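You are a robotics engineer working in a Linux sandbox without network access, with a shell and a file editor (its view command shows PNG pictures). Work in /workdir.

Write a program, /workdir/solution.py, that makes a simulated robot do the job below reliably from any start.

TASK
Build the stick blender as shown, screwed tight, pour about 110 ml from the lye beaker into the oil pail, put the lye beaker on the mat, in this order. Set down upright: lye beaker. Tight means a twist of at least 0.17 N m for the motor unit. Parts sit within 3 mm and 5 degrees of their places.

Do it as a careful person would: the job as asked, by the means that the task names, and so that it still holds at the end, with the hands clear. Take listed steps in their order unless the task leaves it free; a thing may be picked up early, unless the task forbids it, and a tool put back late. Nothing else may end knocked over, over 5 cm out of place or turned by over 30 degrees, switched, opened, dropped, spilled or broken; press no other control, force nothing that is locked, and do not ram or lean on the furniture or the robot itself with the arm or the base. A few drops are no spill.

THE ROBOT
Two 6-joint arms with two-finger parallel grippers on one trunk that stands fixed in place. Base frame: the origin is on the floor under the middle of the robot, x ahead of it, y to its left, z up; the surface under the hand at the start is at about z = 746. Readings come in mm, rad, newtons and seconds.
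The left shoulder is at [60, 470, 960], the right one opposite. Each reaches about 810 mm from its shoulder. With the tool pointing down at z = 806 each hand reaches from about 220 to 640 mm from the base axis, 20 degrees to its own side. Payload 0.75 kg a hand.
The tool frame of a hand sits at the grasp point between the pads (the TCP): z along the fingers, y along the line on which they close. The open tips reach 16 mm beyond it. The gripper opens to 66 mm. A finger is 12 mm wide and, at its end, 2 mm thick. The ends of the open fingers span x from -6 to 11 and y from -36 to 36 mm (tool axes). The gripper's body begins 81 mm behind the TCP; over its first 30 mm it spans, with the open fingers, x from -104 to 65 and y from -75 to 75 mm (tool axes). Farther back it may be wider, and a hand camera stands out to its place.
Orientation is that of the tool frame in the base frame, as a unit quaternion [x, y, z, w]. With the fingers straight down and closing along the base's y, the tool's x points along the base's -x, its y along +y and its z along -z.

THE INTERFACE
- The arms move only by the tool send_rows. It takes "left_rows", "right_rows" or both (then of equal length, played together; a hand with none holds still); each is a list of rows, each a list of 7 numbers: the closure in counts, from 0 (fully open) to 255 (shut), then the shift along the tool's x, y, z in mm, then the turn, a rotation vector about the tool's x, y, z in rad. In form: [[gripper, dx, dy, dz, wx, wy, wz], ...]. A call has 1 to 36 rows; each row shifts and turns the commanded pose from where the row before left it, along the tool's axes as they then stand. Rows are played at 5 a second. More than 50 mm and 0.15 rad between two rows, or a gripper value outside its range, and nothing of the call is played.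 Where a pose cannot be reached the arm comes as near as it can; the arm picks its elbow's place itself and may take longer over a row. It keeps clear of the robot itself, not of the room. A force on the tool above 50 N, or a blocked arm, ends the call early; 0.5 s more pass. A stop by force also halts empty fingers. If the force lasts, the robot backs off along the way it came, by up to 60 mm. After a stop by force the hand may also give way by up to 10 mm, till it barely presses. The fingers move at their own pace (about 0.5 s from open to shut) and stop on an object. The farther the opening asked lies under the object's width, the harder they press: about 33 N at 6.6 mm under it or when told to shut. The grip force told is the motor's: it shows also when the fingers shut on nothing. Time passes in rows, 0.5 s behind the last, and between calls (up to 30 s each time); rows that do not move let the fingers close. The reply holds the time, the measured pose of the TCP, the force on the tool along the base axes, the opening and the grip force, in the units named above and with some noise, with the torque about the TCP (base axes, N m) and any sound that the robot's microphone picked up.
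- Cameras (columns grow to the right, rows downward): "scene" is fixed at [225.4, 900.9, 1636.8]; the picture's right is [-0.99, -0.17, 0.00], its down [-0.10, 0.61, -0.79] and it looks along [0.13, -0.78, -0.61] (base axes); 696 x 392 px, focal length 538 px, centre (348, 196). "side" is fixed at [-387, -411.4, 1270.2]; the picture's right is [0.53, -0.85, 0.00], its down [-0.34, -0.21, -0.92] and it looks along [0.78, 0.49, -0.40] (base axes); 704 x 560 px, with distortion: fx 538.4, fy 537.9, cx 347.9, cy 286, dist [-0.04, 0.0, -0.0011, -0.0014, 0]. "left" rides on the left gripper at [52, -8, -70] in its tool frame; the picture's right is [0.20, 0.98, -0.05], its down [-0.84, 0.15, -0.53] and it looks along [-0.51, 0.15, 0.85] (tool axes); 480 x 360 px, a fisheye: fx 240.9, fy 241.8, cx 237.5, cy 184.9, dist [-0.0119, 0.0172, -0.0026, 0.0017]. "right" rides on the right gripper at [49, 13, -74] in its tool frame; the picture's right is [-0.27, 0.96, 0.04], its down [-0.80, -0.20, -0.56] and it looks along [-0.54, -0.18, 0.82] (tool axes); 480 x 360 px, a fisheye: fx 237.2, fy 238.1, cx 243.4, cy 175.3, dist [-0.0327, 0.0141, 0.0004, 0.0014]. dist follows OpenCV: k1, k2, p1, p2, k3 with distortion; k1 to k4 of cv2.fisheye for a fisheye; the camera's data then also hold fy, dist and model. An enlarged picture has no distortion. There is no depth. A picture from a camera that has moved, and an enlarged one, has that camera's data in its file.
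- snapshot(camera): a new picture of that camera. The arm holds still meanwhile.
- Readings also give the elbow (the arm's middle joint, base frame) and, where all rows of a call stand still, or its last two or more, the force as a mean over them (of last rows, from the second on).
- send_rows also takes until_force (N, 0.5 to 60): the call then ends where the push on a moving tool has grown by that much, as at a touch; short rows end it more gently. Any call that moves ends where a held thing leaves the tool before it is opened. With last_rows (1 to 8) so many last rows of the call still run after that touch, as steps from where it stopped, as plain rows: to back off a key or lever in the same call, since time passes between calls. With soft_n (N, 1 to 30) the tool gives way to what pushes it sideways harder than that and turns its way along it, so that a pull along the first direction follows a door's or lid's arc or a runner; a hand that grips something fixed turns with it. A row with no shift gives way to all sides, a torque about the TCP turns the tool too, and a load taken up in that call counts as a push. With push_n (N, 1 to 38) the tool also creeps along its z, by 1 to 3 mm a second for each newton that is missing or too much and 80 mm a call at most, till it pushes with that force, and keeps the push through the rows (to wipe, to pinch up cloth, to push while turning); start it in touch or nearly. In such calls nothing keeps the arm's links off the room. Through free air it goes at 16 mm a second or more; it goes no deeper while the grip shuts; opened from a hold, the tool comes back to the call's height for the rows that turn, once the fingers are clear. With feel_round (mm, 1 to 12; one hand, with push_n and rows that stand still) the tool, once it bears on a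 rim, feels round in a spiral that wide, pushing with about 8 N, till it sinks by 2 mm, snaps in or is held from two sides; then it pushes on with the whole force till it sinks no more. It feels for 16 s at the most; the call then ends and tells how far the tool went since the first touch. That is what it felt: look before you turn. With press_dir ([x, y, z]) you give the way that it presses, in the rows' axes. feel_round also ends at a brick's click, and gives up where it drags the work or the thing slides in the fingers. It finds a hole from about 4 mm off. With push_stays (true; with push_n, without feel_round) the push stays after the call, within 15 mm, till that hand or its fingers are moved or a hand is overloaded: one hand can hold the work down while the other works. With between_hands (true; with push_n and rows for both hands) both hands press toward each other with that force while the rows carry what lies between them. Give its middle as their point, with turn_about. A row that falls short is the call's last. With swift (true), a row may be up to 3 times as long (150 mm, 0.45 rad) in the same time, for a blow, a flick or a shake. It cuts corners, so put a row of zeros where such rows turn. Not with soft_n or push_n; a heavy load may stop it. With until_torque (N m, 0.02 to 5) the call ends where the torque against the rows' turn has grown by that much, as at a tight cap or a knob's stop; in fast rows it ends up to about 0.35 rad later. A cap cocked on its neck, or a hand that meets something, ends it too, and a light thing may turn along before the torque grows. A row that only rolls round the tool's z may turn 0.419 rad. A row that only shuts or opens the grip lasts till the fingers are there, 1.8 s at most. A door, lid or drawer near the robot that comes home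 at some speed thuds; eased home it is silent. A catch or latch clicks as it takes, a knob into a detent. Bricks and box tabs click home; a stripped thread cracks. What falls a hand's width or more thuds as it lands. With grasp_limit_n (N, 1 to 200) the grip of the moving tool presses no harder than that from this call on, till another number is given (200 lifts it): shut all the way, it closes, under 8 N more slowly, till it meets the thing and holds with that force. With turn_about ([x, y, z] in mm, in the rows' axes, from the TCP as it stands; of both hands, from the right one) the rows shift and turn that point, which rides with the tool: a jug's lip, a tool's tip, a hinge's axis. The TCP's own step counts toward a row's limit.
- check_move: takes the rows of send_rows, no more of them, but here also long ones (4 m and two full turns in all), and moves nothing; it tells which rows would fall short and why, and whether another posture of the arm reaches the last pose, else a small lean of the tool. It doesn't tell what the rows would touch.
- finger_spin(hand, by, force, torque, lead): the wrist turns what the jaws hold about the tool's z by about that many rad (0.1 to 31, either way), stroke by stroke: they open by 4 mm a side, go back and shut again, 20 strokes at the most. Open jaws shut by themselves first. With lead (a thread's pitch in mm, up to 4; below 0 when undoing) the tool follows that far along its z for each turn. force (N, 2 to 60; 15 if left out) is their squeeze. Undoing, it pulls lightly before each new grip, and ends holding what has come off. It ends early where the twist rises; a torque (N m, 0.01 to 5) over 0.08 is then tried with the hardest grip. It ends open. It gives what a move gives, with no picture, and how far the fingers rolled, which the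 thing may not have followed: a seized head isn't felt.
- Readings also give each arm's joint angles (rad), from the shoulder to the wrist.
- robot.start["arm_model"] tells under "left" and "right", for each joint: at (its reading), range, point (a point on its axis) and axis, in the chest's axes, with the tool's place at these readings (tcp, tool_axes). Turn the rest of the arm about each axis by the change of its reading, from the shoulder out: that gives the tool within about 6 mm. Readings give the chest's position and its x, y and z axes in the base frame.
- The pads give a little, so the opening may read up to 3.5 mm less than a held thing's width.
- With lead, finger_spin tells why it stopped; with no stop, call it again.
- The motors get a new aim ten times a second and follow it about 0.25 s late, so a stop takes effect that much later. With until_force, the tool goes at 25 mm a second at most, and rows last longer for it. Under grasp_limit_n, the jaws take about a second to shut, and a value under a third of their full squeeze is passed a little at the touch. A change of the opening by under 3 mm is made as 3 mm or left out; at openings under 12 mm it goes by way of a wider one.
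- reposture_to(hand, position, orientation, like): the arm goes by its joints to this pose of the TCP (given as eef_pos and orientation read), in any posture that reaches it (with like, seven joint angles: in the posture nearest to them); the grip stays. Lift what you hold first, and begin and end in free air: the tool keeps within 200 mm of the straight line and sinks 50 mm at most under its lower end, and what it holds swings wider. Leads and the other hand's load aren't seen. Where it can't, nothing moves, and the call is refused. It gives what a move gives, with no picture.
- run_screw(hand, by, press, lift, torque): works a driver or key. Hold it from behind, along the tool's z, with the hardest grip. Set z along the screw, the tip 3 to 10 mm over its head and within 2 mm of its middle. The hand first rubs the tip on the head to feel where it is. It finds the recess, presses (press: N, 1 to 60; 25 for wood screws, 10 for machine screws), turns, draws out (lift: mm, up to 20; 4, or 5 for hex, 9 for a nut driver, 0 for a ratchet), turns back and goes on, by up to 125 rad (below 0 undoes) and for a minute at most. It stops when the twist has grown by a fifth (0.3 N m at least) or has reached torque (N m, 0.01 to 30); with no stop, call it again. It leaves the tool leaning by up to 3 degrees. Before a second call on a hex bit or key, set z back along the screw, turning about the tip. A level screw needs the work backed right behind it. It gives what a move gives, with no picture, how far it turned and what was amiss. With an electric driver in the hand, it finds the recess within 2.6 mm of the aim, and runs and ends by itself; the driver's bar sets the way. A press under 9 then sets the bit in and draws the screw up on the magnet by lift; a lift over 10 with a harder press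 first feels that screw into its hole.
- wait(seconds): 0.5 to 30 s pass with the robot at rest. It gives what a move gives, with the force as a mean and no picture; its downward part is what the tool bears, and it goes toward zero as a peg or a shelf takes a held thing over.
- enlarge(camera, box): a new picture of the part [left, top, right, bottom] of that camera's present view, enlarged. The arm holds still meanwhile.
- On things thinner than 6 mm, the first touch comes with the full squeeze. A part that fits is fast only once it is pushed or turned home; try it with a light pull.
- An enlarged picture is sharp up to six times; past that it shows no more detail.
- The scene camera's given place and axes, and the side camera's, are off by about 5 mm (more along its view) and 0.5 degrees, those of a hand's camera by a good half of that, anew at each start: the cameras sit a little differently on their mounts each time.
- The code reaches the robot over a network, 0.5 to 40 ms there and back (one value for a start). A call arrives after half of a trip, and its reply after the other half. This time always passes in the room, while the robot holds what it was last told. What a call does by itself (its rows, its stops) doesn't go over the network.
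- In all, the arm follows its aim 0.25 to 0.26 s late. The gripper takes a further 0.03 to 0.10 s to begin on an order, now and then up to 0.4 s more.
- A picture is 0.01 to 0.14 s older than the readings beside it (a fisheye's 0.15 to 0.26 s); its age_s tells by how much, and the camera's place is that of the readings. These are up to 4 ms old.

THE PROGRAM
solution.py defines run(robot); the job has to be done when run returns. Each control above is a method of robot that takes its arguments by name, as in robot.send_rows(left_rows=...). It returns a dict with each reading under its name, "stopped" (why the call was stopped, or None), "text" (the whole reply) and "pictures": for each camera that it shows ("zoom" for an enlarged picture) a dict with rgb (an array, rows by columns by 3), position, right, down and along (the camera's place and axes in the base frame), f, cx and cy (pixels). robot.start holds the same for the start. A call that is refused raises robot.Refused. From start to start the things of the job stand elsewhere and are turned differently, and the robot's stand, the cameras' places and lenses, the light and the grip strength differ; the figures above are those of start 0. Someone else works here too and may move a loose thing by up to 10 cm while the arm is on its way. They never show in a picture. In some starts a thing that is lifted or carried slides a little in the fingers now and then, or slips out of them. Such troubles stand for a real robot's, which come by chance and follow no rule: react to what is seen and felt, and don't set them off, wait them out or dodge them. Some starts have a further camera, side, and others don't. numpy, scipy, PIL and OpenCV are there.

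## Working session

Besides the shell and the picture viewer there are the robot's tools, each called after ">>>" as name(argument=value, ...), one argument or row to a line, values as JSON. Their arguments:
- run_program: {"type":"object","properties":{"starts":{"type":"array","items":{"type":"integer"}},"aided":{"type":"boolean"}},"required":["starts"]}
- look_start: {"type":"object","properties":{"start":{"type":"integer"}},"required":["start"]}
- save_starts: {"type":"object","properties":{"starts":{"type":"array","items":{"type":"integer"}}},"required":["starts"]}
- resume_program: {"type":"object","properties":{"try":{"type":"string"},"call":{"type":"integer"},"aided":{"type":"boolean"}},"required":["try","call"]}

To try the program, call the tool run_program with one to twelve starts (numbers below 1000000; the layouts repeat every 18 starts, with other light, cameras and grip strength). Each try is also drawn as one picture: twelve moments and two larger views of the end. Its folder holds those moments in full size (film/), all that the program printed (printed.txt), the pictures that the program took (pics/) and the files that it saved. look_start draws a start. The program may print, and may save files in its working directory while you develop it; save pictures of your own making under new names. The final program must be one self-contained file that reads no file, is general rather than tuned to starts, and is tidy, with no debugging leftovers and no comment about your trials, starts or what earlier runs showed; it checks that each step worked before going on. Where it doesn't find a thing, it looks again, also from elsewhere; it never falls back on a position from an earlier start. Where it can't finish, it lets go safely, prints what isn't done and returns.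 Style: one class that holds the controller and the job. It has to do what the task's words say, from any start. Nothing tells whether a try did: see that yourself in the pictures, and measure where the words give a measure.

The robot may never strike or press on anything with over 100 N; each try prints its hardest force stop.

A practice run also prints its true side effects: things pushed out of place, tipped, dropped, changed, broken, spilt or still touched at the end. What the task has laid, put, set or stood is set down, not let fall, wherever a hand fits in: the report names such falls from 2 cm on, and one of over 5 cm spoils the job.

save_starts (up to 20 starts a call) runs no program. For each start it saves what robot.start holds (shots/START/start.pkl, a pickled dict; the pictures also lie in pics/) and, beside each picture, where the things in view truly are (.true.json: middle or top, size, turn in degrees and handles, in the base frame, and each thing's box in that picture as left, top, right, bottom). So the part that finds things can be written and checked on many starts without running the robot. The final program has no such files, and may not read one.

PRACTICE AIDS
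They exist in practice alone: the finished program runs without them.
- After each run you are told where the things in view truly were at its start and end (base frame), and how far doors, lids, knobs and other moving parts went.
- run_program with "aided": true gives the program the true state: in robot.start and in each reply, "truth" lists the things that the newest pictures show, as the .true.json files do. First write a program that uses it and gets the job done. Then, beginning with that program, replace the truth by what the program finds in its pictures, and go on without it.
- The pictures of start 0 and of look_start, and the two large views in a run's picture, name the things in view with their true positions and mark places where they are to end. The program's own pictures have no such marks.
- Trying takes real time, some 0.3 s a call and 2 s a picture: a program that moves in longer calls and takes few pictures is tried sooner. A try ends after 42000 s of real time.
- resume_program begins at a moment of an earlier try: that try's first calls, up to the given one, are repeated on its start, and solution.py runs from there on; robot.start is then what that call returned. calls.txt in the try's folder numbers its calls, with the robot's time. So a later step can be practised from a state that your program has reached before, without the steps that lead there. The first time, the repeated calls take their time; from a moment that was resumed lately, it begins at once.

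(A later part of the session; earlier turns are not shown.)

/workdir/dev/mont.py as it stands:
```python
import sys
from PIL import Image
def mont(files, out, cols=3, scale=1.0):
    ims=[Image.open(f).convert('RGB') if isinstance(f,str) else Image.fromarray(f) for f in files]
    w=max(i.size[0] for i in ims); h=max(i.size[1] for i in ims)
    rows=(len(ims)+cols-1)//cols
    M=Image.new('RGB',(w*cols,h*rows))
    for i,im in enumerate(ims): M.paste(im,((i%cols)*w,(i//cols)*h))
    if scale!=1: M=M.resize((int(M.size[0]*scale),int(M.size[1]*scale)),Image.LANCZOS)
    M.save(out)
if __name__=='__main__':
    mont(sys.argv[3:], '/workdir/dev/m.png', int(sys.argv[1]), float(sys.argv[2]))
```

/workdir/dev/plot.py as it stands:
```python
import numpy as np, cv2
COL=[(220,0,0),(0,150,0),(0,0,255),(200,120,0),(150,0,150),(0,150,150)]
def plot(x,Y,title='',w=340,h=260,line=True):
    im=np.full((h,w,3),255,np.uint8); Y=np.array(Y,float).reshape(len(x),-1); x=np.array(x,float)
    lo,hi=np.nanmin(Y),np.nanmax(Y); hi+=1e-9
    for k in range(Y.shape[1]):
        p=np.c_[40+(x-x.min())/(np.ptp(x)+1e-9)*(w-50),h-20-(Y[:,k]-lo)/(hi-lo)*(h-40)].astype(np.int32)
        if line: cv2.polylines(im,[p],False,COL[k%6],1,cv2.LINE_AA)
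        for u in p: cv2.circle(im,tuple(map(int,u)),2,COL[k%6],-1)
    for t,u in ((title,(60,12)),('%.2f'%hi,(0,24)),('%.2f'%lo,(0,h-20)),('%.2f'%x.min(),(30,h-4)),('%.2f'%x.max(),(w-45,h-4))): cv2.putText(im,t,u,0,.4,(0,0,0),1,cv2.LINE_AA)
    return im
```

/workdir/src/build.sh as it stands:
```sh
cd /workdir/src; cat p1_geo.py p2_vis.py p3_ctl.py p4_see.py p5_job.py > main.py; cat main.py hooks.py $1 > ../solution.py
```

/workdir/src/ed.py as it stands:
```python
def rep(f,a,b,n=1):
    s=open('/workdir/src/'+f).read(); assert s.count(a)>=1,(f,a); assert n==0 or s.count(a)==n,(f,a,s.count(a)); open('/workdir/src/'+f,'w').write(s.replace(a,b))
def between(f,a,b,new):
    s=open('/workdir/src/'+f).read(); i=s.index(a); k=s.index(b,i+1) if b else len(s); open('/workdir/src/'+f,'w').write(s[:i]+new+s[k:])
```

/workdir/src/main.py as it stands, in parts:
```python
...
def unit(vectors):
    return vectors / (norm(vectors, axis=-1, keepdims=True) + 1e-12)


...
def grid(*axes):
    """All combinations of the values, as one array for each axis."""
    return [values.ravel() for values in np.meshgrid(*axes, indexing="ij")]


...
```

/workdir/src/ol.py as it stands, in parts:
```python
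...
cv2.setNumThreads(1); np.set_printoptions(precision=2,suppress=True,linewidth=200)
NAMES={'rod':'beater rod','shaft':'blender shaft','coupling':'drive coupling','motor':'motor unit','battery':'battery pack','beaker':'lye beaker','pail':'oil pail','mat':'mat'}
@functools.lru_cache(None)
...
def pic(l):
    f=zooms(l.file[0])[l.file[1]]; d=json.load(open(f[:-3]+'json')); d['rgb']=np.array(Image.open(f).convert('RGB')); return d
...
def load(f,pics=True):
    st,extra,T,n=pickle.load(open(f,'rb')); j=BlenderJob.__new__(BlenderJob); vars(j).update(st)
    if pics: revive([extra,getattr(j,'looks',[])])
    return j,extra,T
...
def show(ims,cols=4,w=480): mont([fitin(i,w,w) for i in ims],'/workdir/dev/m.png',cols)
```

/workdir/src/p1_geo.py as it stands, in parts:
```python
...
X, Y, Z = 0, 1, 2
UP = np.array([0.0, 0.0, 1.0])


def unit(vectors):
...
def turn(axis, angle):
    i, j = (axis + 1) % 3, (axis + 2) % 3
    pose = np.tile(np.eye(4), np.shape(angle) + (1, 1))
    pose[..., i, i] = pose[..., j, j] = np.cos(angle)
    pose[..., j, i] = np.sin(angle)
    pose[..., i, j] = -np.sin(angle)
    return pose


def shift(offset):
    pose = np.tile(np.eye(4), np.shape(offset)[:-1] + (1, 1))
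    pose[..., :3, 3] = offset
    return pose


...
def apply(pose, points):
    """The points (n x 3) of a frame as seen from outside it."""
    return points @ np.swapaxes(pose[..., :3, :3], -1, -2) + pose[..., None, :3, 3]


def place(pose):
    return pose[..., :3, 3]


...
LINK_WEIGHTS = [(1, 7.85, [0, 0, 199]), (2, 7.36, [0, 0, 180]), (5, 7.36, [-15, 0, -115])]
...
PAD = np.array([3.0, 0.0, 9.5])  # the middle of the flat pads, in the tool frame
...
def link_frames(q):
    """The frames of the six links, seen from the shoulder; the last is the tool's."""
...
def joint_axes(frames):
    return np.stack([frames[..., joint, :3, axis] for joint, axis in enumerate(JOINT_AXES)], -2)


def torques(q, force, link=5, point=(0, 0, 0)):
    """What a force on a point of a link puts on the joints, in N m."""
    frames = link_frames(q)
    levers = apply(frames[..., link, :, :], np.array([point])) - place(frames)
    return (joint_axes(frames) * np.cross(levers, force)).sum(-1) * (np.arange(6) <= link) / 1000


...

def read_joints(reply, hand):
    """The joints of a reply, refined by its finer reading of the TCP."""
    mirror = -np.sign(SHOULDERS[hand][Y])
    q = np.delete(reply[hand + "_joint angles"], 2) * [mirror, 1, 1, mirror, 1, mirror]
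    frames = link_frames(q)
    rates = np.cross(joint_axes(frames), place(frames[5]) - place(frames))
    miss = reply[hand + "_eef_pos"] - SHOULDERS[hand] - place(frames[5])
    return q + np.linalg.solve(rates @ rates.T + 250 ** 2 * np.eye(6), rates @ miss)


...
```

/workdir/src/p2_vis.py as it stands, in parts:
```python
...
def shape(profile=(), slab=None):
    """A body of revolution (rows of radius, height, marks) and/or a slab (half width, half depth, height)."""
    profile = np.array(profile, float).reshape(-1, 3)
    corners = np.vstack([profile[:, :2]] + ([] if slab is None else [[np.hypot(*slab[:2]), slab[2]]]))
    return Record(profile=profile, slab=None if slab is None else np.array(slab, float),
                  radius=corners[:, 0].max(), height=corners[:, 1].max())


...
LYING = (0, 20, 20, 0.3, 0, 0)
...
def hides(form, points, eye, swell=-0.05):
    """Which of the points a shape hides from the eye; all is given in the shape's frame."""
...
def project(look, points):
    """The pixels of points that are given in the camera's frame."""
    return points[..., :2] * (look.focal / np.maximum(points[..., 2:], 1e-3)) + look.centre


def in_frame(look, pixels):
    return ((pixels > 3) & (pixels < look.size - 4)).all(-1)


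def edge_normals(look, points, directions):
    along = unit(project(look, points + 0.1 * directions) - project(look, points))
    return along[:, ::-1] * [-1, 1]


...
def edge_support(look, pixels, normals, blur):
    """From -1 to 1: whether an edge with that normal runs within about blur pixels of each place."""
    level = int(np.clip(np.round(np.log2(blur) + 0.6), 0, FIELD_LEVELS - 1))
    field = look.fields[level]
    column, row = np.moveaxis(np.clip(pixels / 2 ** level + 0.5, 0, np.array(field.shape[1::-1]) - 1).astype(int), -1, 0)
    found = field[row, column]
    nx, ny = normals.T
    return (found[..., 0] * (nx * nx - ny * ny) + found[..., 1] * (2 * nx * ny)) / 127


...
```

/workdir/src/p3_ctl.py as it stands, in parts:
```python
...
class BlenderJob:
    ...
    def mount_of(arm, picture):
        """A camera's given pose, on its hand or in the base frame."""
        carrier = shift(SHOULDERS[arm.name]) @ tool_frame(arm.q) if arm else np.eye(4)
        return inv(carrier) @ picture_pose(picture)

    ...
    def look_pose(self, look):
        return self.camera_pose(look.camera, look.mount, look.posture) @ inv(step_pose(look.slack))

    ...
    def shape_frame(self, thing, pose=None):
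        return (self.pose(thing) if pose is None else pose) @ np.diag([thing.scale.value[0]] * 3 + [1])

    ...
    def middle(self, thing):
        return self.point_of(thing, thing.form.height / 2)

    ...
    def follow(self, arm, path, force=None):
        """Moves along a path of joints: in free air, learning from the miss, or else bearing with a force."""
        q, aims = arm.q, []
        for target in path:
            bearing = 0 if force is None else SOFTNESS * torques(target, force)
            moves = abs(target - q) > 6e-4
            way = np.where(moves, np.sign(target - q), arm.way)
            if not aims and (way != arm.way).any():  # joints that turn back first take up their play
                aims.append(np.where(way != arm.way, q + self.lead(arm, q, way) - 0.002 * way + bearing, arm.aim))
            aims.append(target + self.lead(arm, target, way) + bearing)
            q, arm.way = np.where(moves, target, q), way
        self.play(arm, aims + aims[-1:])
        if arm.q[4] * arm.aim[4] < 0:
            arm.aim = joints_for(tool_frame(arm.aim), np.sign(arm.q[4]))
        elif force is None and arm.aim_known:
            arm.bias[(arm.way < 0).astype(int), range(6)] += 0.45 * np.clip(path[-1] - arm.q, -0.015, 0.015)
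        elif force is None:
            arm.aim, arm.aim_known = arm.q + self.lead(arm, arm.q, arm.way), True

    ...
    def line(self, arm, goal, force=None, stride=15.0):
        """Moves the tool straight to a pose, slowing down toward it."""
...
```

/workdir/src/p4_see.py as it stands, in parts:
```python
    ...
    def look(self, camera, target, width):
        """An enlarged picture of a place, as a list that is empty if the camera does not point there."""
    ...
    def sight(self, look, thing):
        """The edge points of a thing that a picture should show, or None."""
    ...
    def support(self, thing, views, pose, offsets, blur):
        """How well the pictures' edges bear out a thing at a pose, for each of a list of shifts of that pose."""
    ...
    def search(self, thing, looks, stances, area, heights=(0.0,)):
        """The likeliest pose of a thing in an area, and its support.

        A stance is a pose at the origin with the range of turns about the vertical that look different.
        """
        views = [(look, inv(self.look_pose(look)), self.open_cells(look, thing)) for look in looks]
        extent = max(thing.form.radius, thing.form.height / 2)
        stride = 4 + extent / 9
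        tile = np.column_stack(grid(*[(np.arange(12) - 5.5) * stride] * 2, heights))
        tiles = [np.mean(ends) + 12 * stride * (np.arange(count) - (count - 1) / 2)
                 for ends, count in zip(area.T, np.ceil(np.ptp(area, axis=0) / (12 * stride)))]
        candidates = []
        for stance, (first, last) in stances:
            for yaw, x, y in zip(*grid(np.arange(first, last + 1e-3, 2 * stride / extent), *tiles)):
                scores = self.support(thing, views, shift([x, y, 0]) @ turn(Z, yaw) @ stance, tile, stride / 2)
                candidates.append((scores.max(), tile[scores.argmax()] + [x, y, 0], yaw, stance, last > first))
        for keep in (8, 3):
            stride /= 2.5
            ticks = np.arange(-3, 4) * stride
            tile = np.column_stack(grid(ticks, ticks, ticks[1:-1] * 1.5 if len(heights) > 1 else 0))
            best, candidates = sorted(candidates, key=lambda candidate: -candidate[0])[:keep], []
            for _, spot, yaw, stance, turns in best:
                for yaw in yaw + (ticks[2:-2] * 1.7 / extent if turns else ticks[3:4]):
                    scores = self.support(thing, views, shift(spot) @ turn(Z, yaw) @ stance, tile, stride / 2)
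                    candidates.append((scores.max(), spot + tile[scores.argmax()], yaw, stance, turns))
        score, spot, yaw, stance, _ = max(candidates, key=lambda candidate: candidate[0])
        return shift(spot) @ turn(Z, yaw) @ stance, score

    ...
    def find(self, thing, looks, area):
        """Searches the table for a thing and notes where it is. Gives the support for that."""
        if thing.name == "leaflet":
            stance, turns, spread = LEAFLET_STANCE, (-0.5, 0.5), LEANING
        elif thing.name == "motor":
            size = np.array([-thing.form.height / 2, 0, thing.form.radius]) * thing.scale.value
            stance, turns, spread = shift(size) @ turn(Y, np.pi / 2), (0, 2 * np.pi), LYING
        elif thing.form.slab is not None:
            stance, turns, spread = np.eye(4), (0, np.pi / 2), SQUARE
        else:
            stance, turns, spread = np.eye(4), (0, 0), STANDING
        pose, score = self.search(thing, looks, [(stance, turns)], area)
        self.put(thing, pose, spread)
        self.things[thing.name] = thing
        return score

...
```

```bash
cd /workdir/src && python3 - <<'E'
from ed import *
rep('p1_geo.py','np.tile(np.eye(4), np.shape(angle) + (1, 1))','np.zeros(np.shape(angle) + (4, 4)) + IDENTITY')
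rep('p1_geo.py','np.tile(np.eye(4), np.shape(offset)[:-1] + (1, 1))','np.zeros(np.shape(offset)[:-1] + (4, 4)) + IDENTITY')
rep('p1_geo.py','UP = np.array([0.0, 0.0, 1.0])\n','UP = np.array([0.0, 0.0, 1.0])\nIDENTITY = np.eye(4)\n')
between('p1_geo.py','def torques(','def read_joints','''def torques(frames, force, link=5, point=(0, 0, 0)):
    """What a force on a point of a link puts on the joints, in N m."""
    levers = apply(frames[..., link, :, :], np.array([point])) - place(frames)
    moments = levers @ np.cross(np.eye(3), force)
    return (joint_axes(frames) * moments).sum(-1) * (np.arange(6) <= link) / 1000


def weight_torques(q, load):
    frames = link_frames(q)
    return sum(torques(frames, -UP * weight, link, point) for link, weight, point in LINK_WEIGHTS + [(5, load, PAD)])


''')
rep('p3_ctl.py','torques(target, force)','torques(link_frames(target), force)')
for f in('p3_ctl.py','p4_see.py'): rep(f,'np.eye(4)','IDENTITY',0)
rep('p2_vis.py','''    return ((pixels > 3) & (pixels < look.size - 4)).all(-1)''','''    column, row = pixels[..., 0], pixels[..., 1]
    return (column > 3) & (row > 3) & (column < look.size[0] - 4) & (row < look.size[1] - 4)''')
rep('p2_vis.py','''    return points[..., :2] * (look.focal / np.maximum(points[..., 2:], 1e-3)) + look.centre''','''    zoom = look.focal / np.maximum(points[..., Z], 1e-3)
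    return np.moveaxis([points[..., X] * zoom + look.centre[0], points[..., Y] * zoom + look.centre[1]], 0, -1)''')
between('p2_vis.py','    column, row = np.moveaxis(np.clip','    nx, ny = normals.T','''    column, row = (np.moveaxis(pixels, -1, 0) / 2 ** level + 0.5).astype(int)
    found = field.reshape(-1, 2).take(row * field.shape[1] + column, axis=0, mode="clip")
''')
rep('p4_see.py','''        candidates = []
        for stance,''','''        some_views = [views[i] for i in self.random.permutation(len(views))[:28]]
        candidates = []
        for stance,''')
rep('p4_see.py','self.support(thing, views, shift([x, y, 0])','self.support(thing, some_views, shift([x, y, 0])')
rep('p4_see.py','(0, 2 * np.pi), LYING','(0, np.pi), LYING')
E
sh build.sh; (python3 o1.py 20 21 22 24 26 27 > /tmp/a.txt 2>&1 & python3 o1.py 28 29 30 31 32 > /tmp/b.txt 2>&1; wait); cat /tmp/a.txt /tmp/b.txt
```

```text
20 31s pail 0.81 jig 0.50 mat 0.61 lea 0.61 sha 0.54 mot 0.57 bat 0.50 rod 0.47 bea 0.26 cou 0.65 [0.76 0.75 0.69 0.66 0.62 0.61 0.64 0.32 0.57] 
    scale err -0.0004 rot 0.26 dz -0.6 ds -0.0032 err 0.4 0.2 0.2 0.2 0.3 0.2 0.3 0.3 [397.   2.] leaf [653.  17. 130.] [1.01]
21 31s pail 0.87 jig 0.53 mat 0.71 lea 0.66 sha 0.55 mot 0.59 bat 0.58 rod 0.45 bea 0.31 cou 0.53 [0.8  0.78 0.78 0.72 0.75 0.66 0.54 0.34 0.54] 
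    scale err 0.0008 rot -0.12 dz 0.1 ds -0.0010 err 0.4 0.1 0.6 0.1 0.6 0.3 0.3 0.3 [441.  83.] leaf [718.  91. 129.] [1.]
22 29s pail 0.80 jig 0.46 mat 0.55 lea 0.48 sha 0.52 mot 0.48 bat 0.59 rod 0.51 bea 0.42 cou 0.62 [0.78 0.68 0.57 0.63 0.57 0.59 0.67 0.39 0.53] 
    scale err 0.0020 rot -0.19 dz -1.0 ds -0.0006 err 0.4 0.1 0.3 0.2 0.5 0.5 0.2 0.3 [463.  -6.] leaf [ 726. -143.  126.] [1.]
24 28s pail 0.82 jig 0.42 mat 0.69 lea 0.58 sha 0.56 mot 0.56 bat 0.52 rod 0.45 bea 0.51 cou 0.66 [0.75 0.7  0.72 0.65 0.71 0.61 0.6  0.47 0.52] 
    scale err 0.0014 rot -0.18 dz -1.2 ds -0.0038 err 0.5 0.4 0.6 0.3 0.3 0.4 0.3 0.7 [425. -10.] leaf [674.  36. 129.] [1.]
26 29s pail 0.83 jig 0.32 mat 0.71 lea 0.64 sha 0.30 mot 0.48 bat 0.47 rod 0.45 bea 0.30 cou 0.54 [0.76 0.68 0.76 0.65 0.71 0.56 0.62 0.31 0.44] 
    scale err 0.0028 rot 0.02 dz -0.6 ds 0.0003 err 0.4 0.2 0.4 0.2 0.2 0.8 0.1 0.5 [435. 195.] leaf [663. 152. 127.] [0.99]
27 27s pail 0.83 jig 0.35 mat 0.53 lea 0.60 sha 0.32 mot 0.49 bat 0.65 rod 0.48 bea 0.29 cou 0.68 [0.8  0.69 0.7  0.6  0.63 0.64 0.63 0.3  0.52] 
    scale err 0.0009 rot -0.28 dz 0.0 ds 0.0008 err 0.4 0.5 0.3 0.4 0.5 0.3 0.2 0.4 [479. -60.] leaf [727. -27. 129.] [1.]
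28 30s pail 0.82 jig 0.39 mat 0.64 lea 0.58 sha 0.38 mot 0.50 bat 0.50 rod 0.55 bea 0.29 cou 0.66 [0.74 0.73 0.81 0.65 0.64 0.65 0.65 0.29 0.54] 
    scale err 0.0025 rot -0.21 dz 0.0 ds -0.0012 err 0.4 0.6 0.6 0.1 0.1 0.8 0.3 0.2 [437.  40.] leaf [715. -14. 130.] [1.]
29 30s pail 0.82 jig 0.54 mat 0.74 lea 0.55 sha 0.58 mot 0.64 bat 0.46 rod 0.50 bea 0.36 cou 0.61 [0.76 0.77 0.8  0.73 0.72 0.58 0.63 0.37 0.52] 
    scale err -0.0000 rot 0.09 dz -0.9 ds 0.0002 err 0.4 0.4 0.4 0.2 0.7 0.6 0.4 0.5 [509. 138.] leaf [760. 209. 129.] [1.]
30 29s pail 0.82 jig 0.38 mat 0.67 lea 0.57 sha 0.50 mot 0.53 bat 0.39 rod 0.50 bea 0.34 cou 0.61 [0.78 0.68 0.74 0.67 0.72 0.52 0.65 0.31 0.58] 
    scale err 0.0008 rot -0.25 dz -0.6 ds 0.0006 err 0.4 0.3 0.3 0.4 0.3 0.9 0.0 0.7 [501.  25.] leaf [745.  28. 127.] [0.99]
31 27s pail 0.86 jig 0.43 mat 0.66 lea 0.54 sha 0.47 mot 0.51 bat 0.57 rod 0.42 bea 0.32 cou 0.70 [0.79 0.75 0.77 0.68 0.64 0.7  0.54 0.37 0.57] 
    scale err 0.0012 rot 0.22 dz 1.1 ds 0.0002 err 0.5 0.1 0.8 0.6 0.3 0.9 0.7 0.3 [433.  32.] leaf [711.  33. 129.] [1.]
32 28s pail 0.80 jig 0.40 mat 0.75 lea 0.47 sha 0.41 mot 0.57 bat 0.45 rod 0.53 bea 0.53 cou 0.57 [0.66 0.67 0.78 0.64 0.68 0.55 0.66 0.41 0.48] 
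    scale err 0.0018 rot -0.21 dz 0.4 ds -0.0027 err 0.3 0.2 0.4 0.3 0.2 0.4 0.1 0.4 [453. 243.] leaf [700. 315. 132.] [1.02]
```

```bash
cd /workdir/src && cat >> ol.py <<'E'
def crop(j,l,t,w=200,over=False,pad=1.25):
    seen=inv(j.look_pose(l))@j.shape_frame(t); m=apply(seen,UP[None]*t.form.height/2)[0]; d=unit(m); up=seen[:3,2] if abs(unit(seen[:3,2])@d)<.999 else seen[:3,0]; r=unit(np.cross(d,up)); dn=np.cross(d,r)
    e=np.hypot(t.form.radius,t.form.height/2)*pad; a=np.linspace(-e,e,w); P=m+a[None,:,None]*r+a[:,None,None]*dn
    im=cv2.remap(pic(l)['rgb'],np.ascontiguousarray(project(l,P),np.float32),None,cv2.INTER_CUBIC)
    s=j.sight(l,t)
    if over and s:
        Y=apply(seen,s.points); Y=Y/(Y@d)[:,None]*norm(m)
        for u in (np.c_[Y@r,Y@dn]/e+1)/2*(w-1): cv2.circle(im,tuple((u*16).astype(int).tolist()),12,(255,0,255),-1,cv2.LINE_AA,4)
    return im
E
python3 - <<'E'
from ol import *
ims=[]
for s in (19,20,27,28,32):
    j,_,T=load(f'/tmp/s{s}.pkl'); t=j.things['beaker']; L=[l for l in j.looks if (x:=j.sight(l,t)) and len(x.points)>135]
    ims+=[crop(j,L[i],t,220,pad=1.1) for i in np.linspace(0,len(L)-1,8).astype(int)]
show(ims,8,220)
E
```

```text
Traceback (most recent call last):
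  File "<stdin>", line 5, in <module>
IndexError: list index out of range
```

View /workdir/dev/m.png

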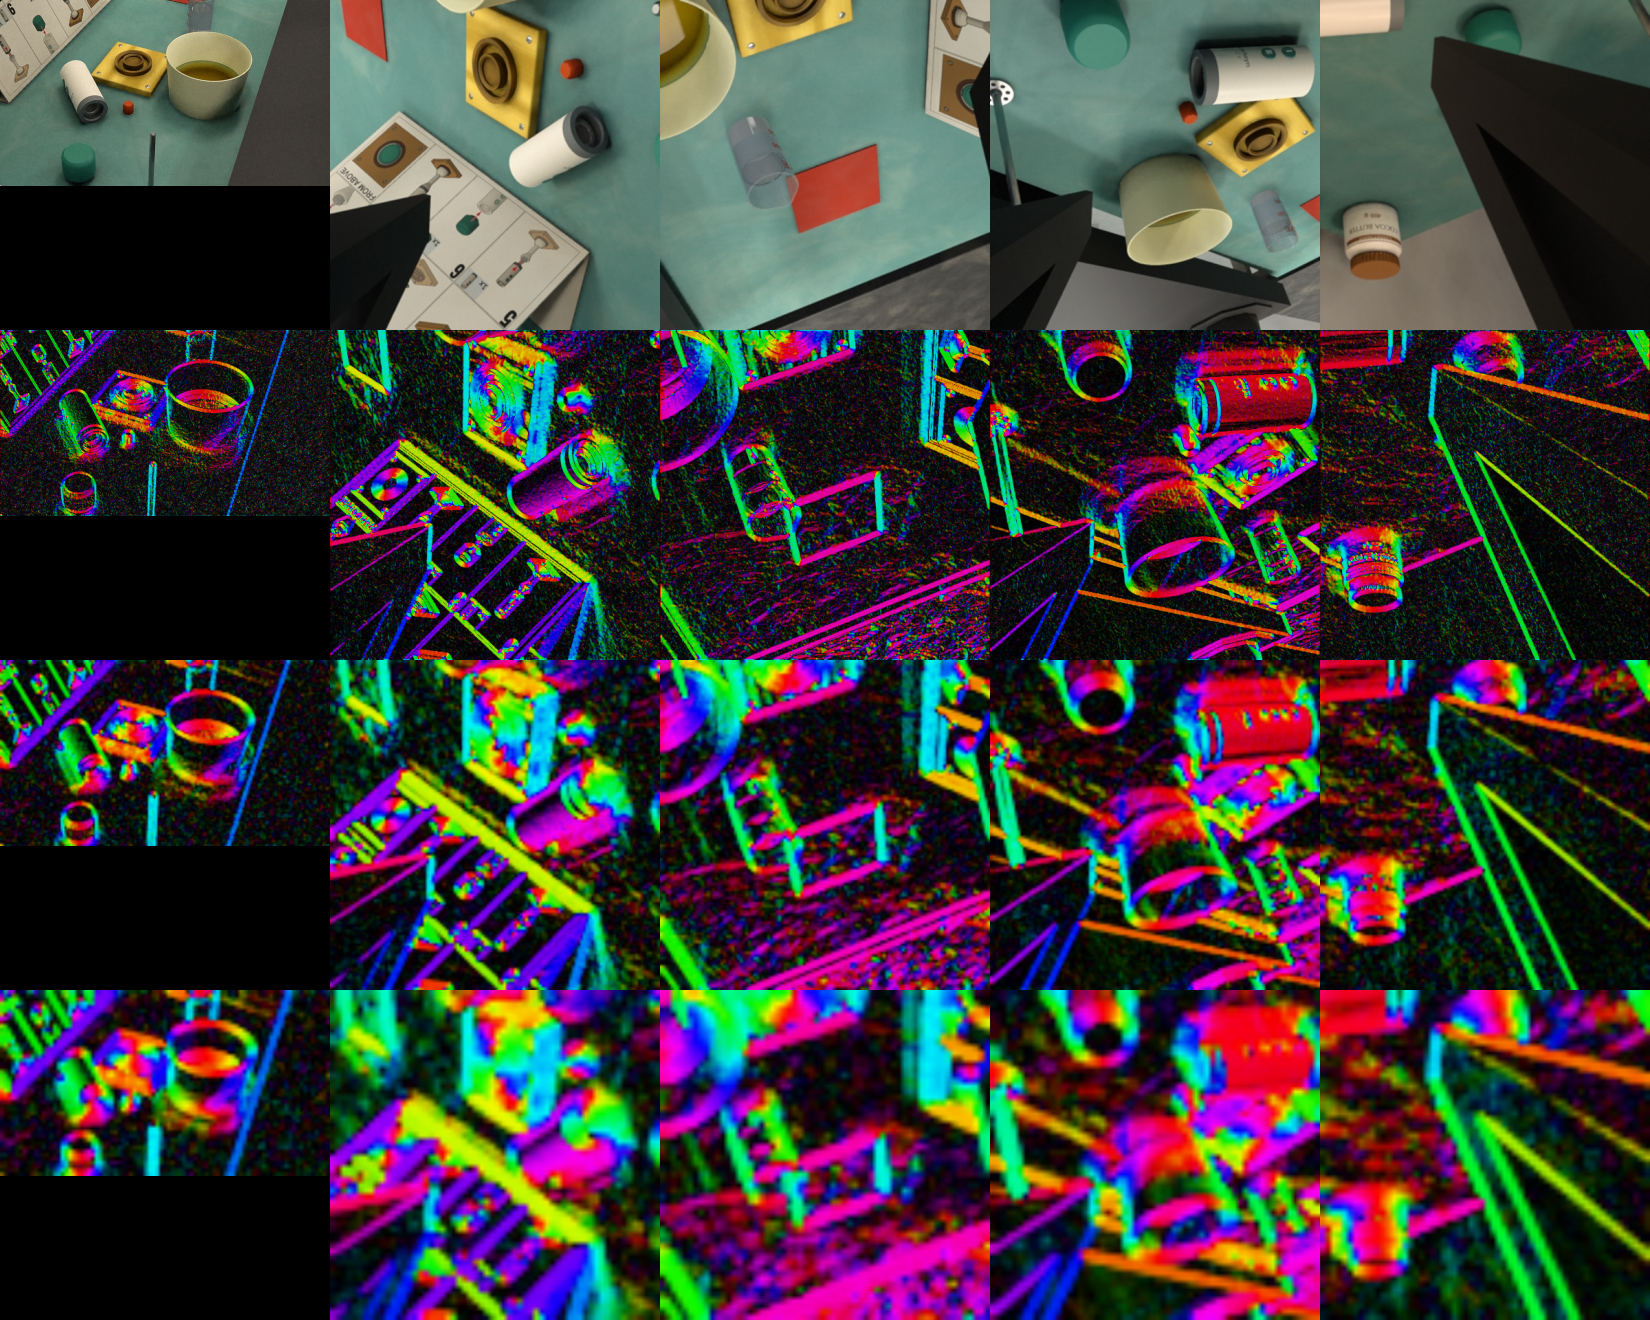

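```bash
cd /workdir/src && rm -f ../dev/m.png; python3 - <<'E'
from ol import *
ims=[]
for s in (19,20,27,28,32):
    j,_,T=load(f'/tmp/s{s}.pkl'); t=j.things['beaker']; L=[l for l in j.looks if (x:=j.sight(l,t)) and len(x.points)>100]
    ims+=[crop(j,L[i],t,220,pad=1.1) for i in np.linspace(0,len(L)-1,6).astype(int)]
    a=np.linspace(0,2*np.pi,48,endpoint=False); S=0; zs=np.arange(-5,102,.5)
    for l in L:
        seen=inv(j.look_pose(l))@j.shape_frame(t); o=[]
        for z in zs:
            r=24.3+2.7*z/95; P=apply(seen,np.c_[r*np.cos(a),r*np.sin(a),z+0*a]); n=edge_normals(l,P,np.c_[-np.sin(a),np.cos(a),0*a]@seen[:3,:3].T)
            o.append(edge_support(l,project(l,P),n,.5).mean())
        S=S+np.array(o)/len(L)
    ims.append(plot(zs,S,str(s),220,220))
show(ims,7,220)
E
```

```text
(no output)
```

View /workdir/dev/m.png

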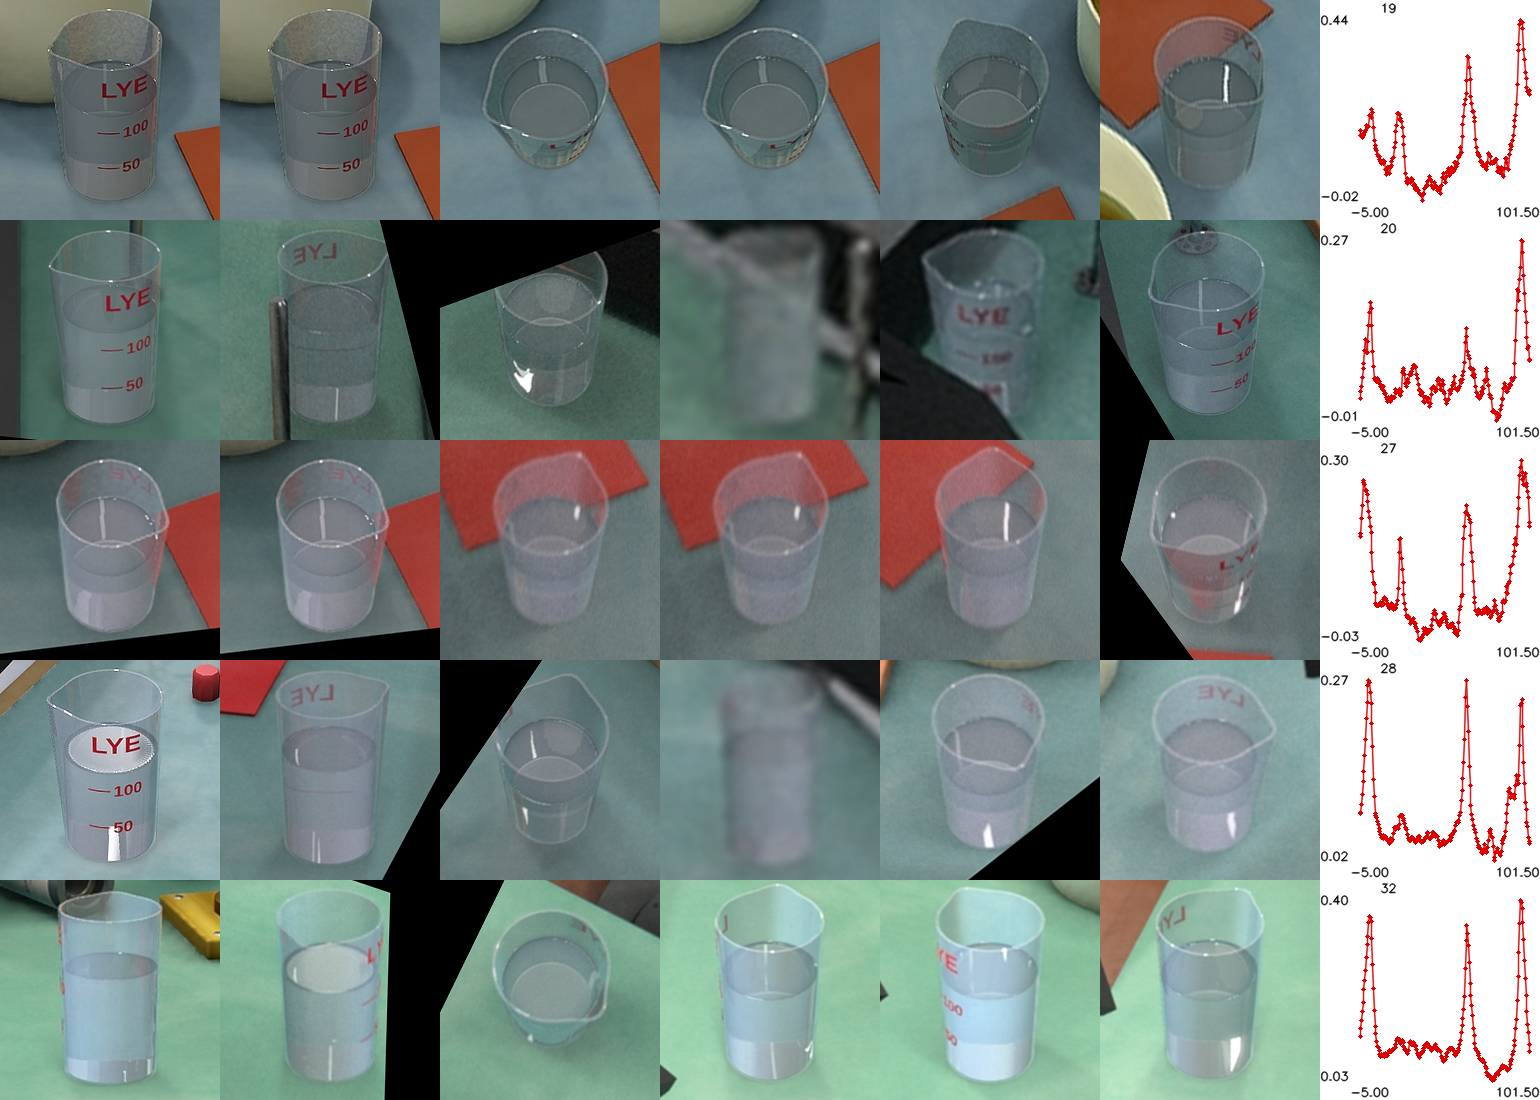

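```bash
cd /workdir/src && rm -f ../dev/m.png; cat >> ol.py <<'E'
def rings(j,t,L,zs,rf,far=False):
    a=np.linspace(0,2*np.pi,48,endpoint=False); S=0; W=0
    for l in L:
        if not j.sight(l,t): continue
        cam=j.look_pose(l); fr=j.shape_frame(t); seen=inv(cam)@fr; z,b=grid(zs,a); r=rf(z); Q=np.c_[r*np.cos(b),r*np.sin(b),z]; P=apply(seen,Q)
        n=edge_normals(l,P,np.c_[-np.sin(b),np.cos(b),0*b]@seen[:3,:3].T); u=project(l,P); ok=in_frame(l,u)&~hides(t.form,Q,place(inv(seen)))
        S=S+(edge_support(l,u,n,.5)*ok).reshape(len(zs),-1).sum(1); W=W+ok.reshape(len(zs),-1).sum(1)
    return np.convolve(S/(W+20),np.ones(5)/5,'same')
E
python3 - <<'E'
from ol import *
ims=[]
for s in range(18,33):
    j,_,T=load(f'/tmp/s{s}.pkl'); t=j.things['beaker']; zs=np.arange(35,102,.25); S=rings(j,t,j.looks,zs,lambda z:24.3+2.7*z/95)
    zp=np.arange(15,70,.25); P=rings(j,j.things['pail'],j.looks,zp,lambda z:61.7+10.3*z/95.3)
    print(s,'level',zs[(S*(zs<88)).argmax()],'rim',zs[(S*(zs>88)).argmax()],'oil',zp[P.argmax()],end=' | ')
    if s in(19,20,28,21,30):
        yaw=np.radians(T['lye beaker']['yaw'])-np.pi/2; d=np.array([np.cos(yaw),np.sin(yaw),0])
        l=max((l for l in j.looks if (x:=j.sight(l,t)) and len(x.points)>100),key=lambda l:unit(place(j.look_pose(l))-j.middle(t))@d)
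        z,b=np.meshgrid(np.arange(100,0,-.25),yaw+np.linspace(-1.2,1.2,240),indexing='ij'); r=25.3+2.7*z/95
        im=cv2.remap(pic(l)['rgb'],np.ascontiguousarray(project(l,apply(inv(j.look_pose(l))@j.shape_frame(t),np.dstack([r*np.cos(b),r*np.sin(b),z]))),np.float32),None,cv2.INTER_CUBIC)
        for k in range(0,100,5): cv2.line(im,(0,400-4*k),(60 if k%10==0 else 30,400-4*k),(255,255,0)); cv2.putText(im,str(k),(0,398-4*k),0,.35,(255,255,0))
        red=(im[:,62:110,0].astype(float)-im[:,62:110,1]).mean(1); zz=z[:,0]; print('marks',zz[(red-99*(abs(zz-27)>8)).argmax()],zz[(red-99*(abs(zz-52)>8)).argmax()])
        ims.append(im)
mont(ims,'../dev/m.png',5)
E
```

```text
18 level 62.5 rim 95.5 oil 35.25 | 19 level 62.75 rim 95.75 oil 35.25 | marks 27.0 51.75
20 level 62.0 rim 96.5 oil 35.25 | marks 26.0 51.0
21 level 62.0 rim 96.25 oil 35.25 | marks 25.75 51.0
22 level 61.5 rim 95.75 oil 35.25 | 23 level 63.0 rim 95.0 oil 35.25 | 24 level 61.75 rim 95.75 oil 35.25 | 25 level 62.75 rim 96.0 oil 35.25 | 26 level 62.75 rim 96.5 oil 35.25 | 27 level 62.75 rim 96.25 oil 35.0 | 28 level 61.5 rim 96.0 oil 35.25 | marks 27.0 52.0
29 level 62.75 rim 96.25 oil 35.5 | 30 level 62.0 rim 95.5 oil 35.25 | marks 26.25 51.25
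31 level 46.75 rim 95.75 oil 35.25 | 32 level 62.25 rim 95.75 oil 35.25 | 
```

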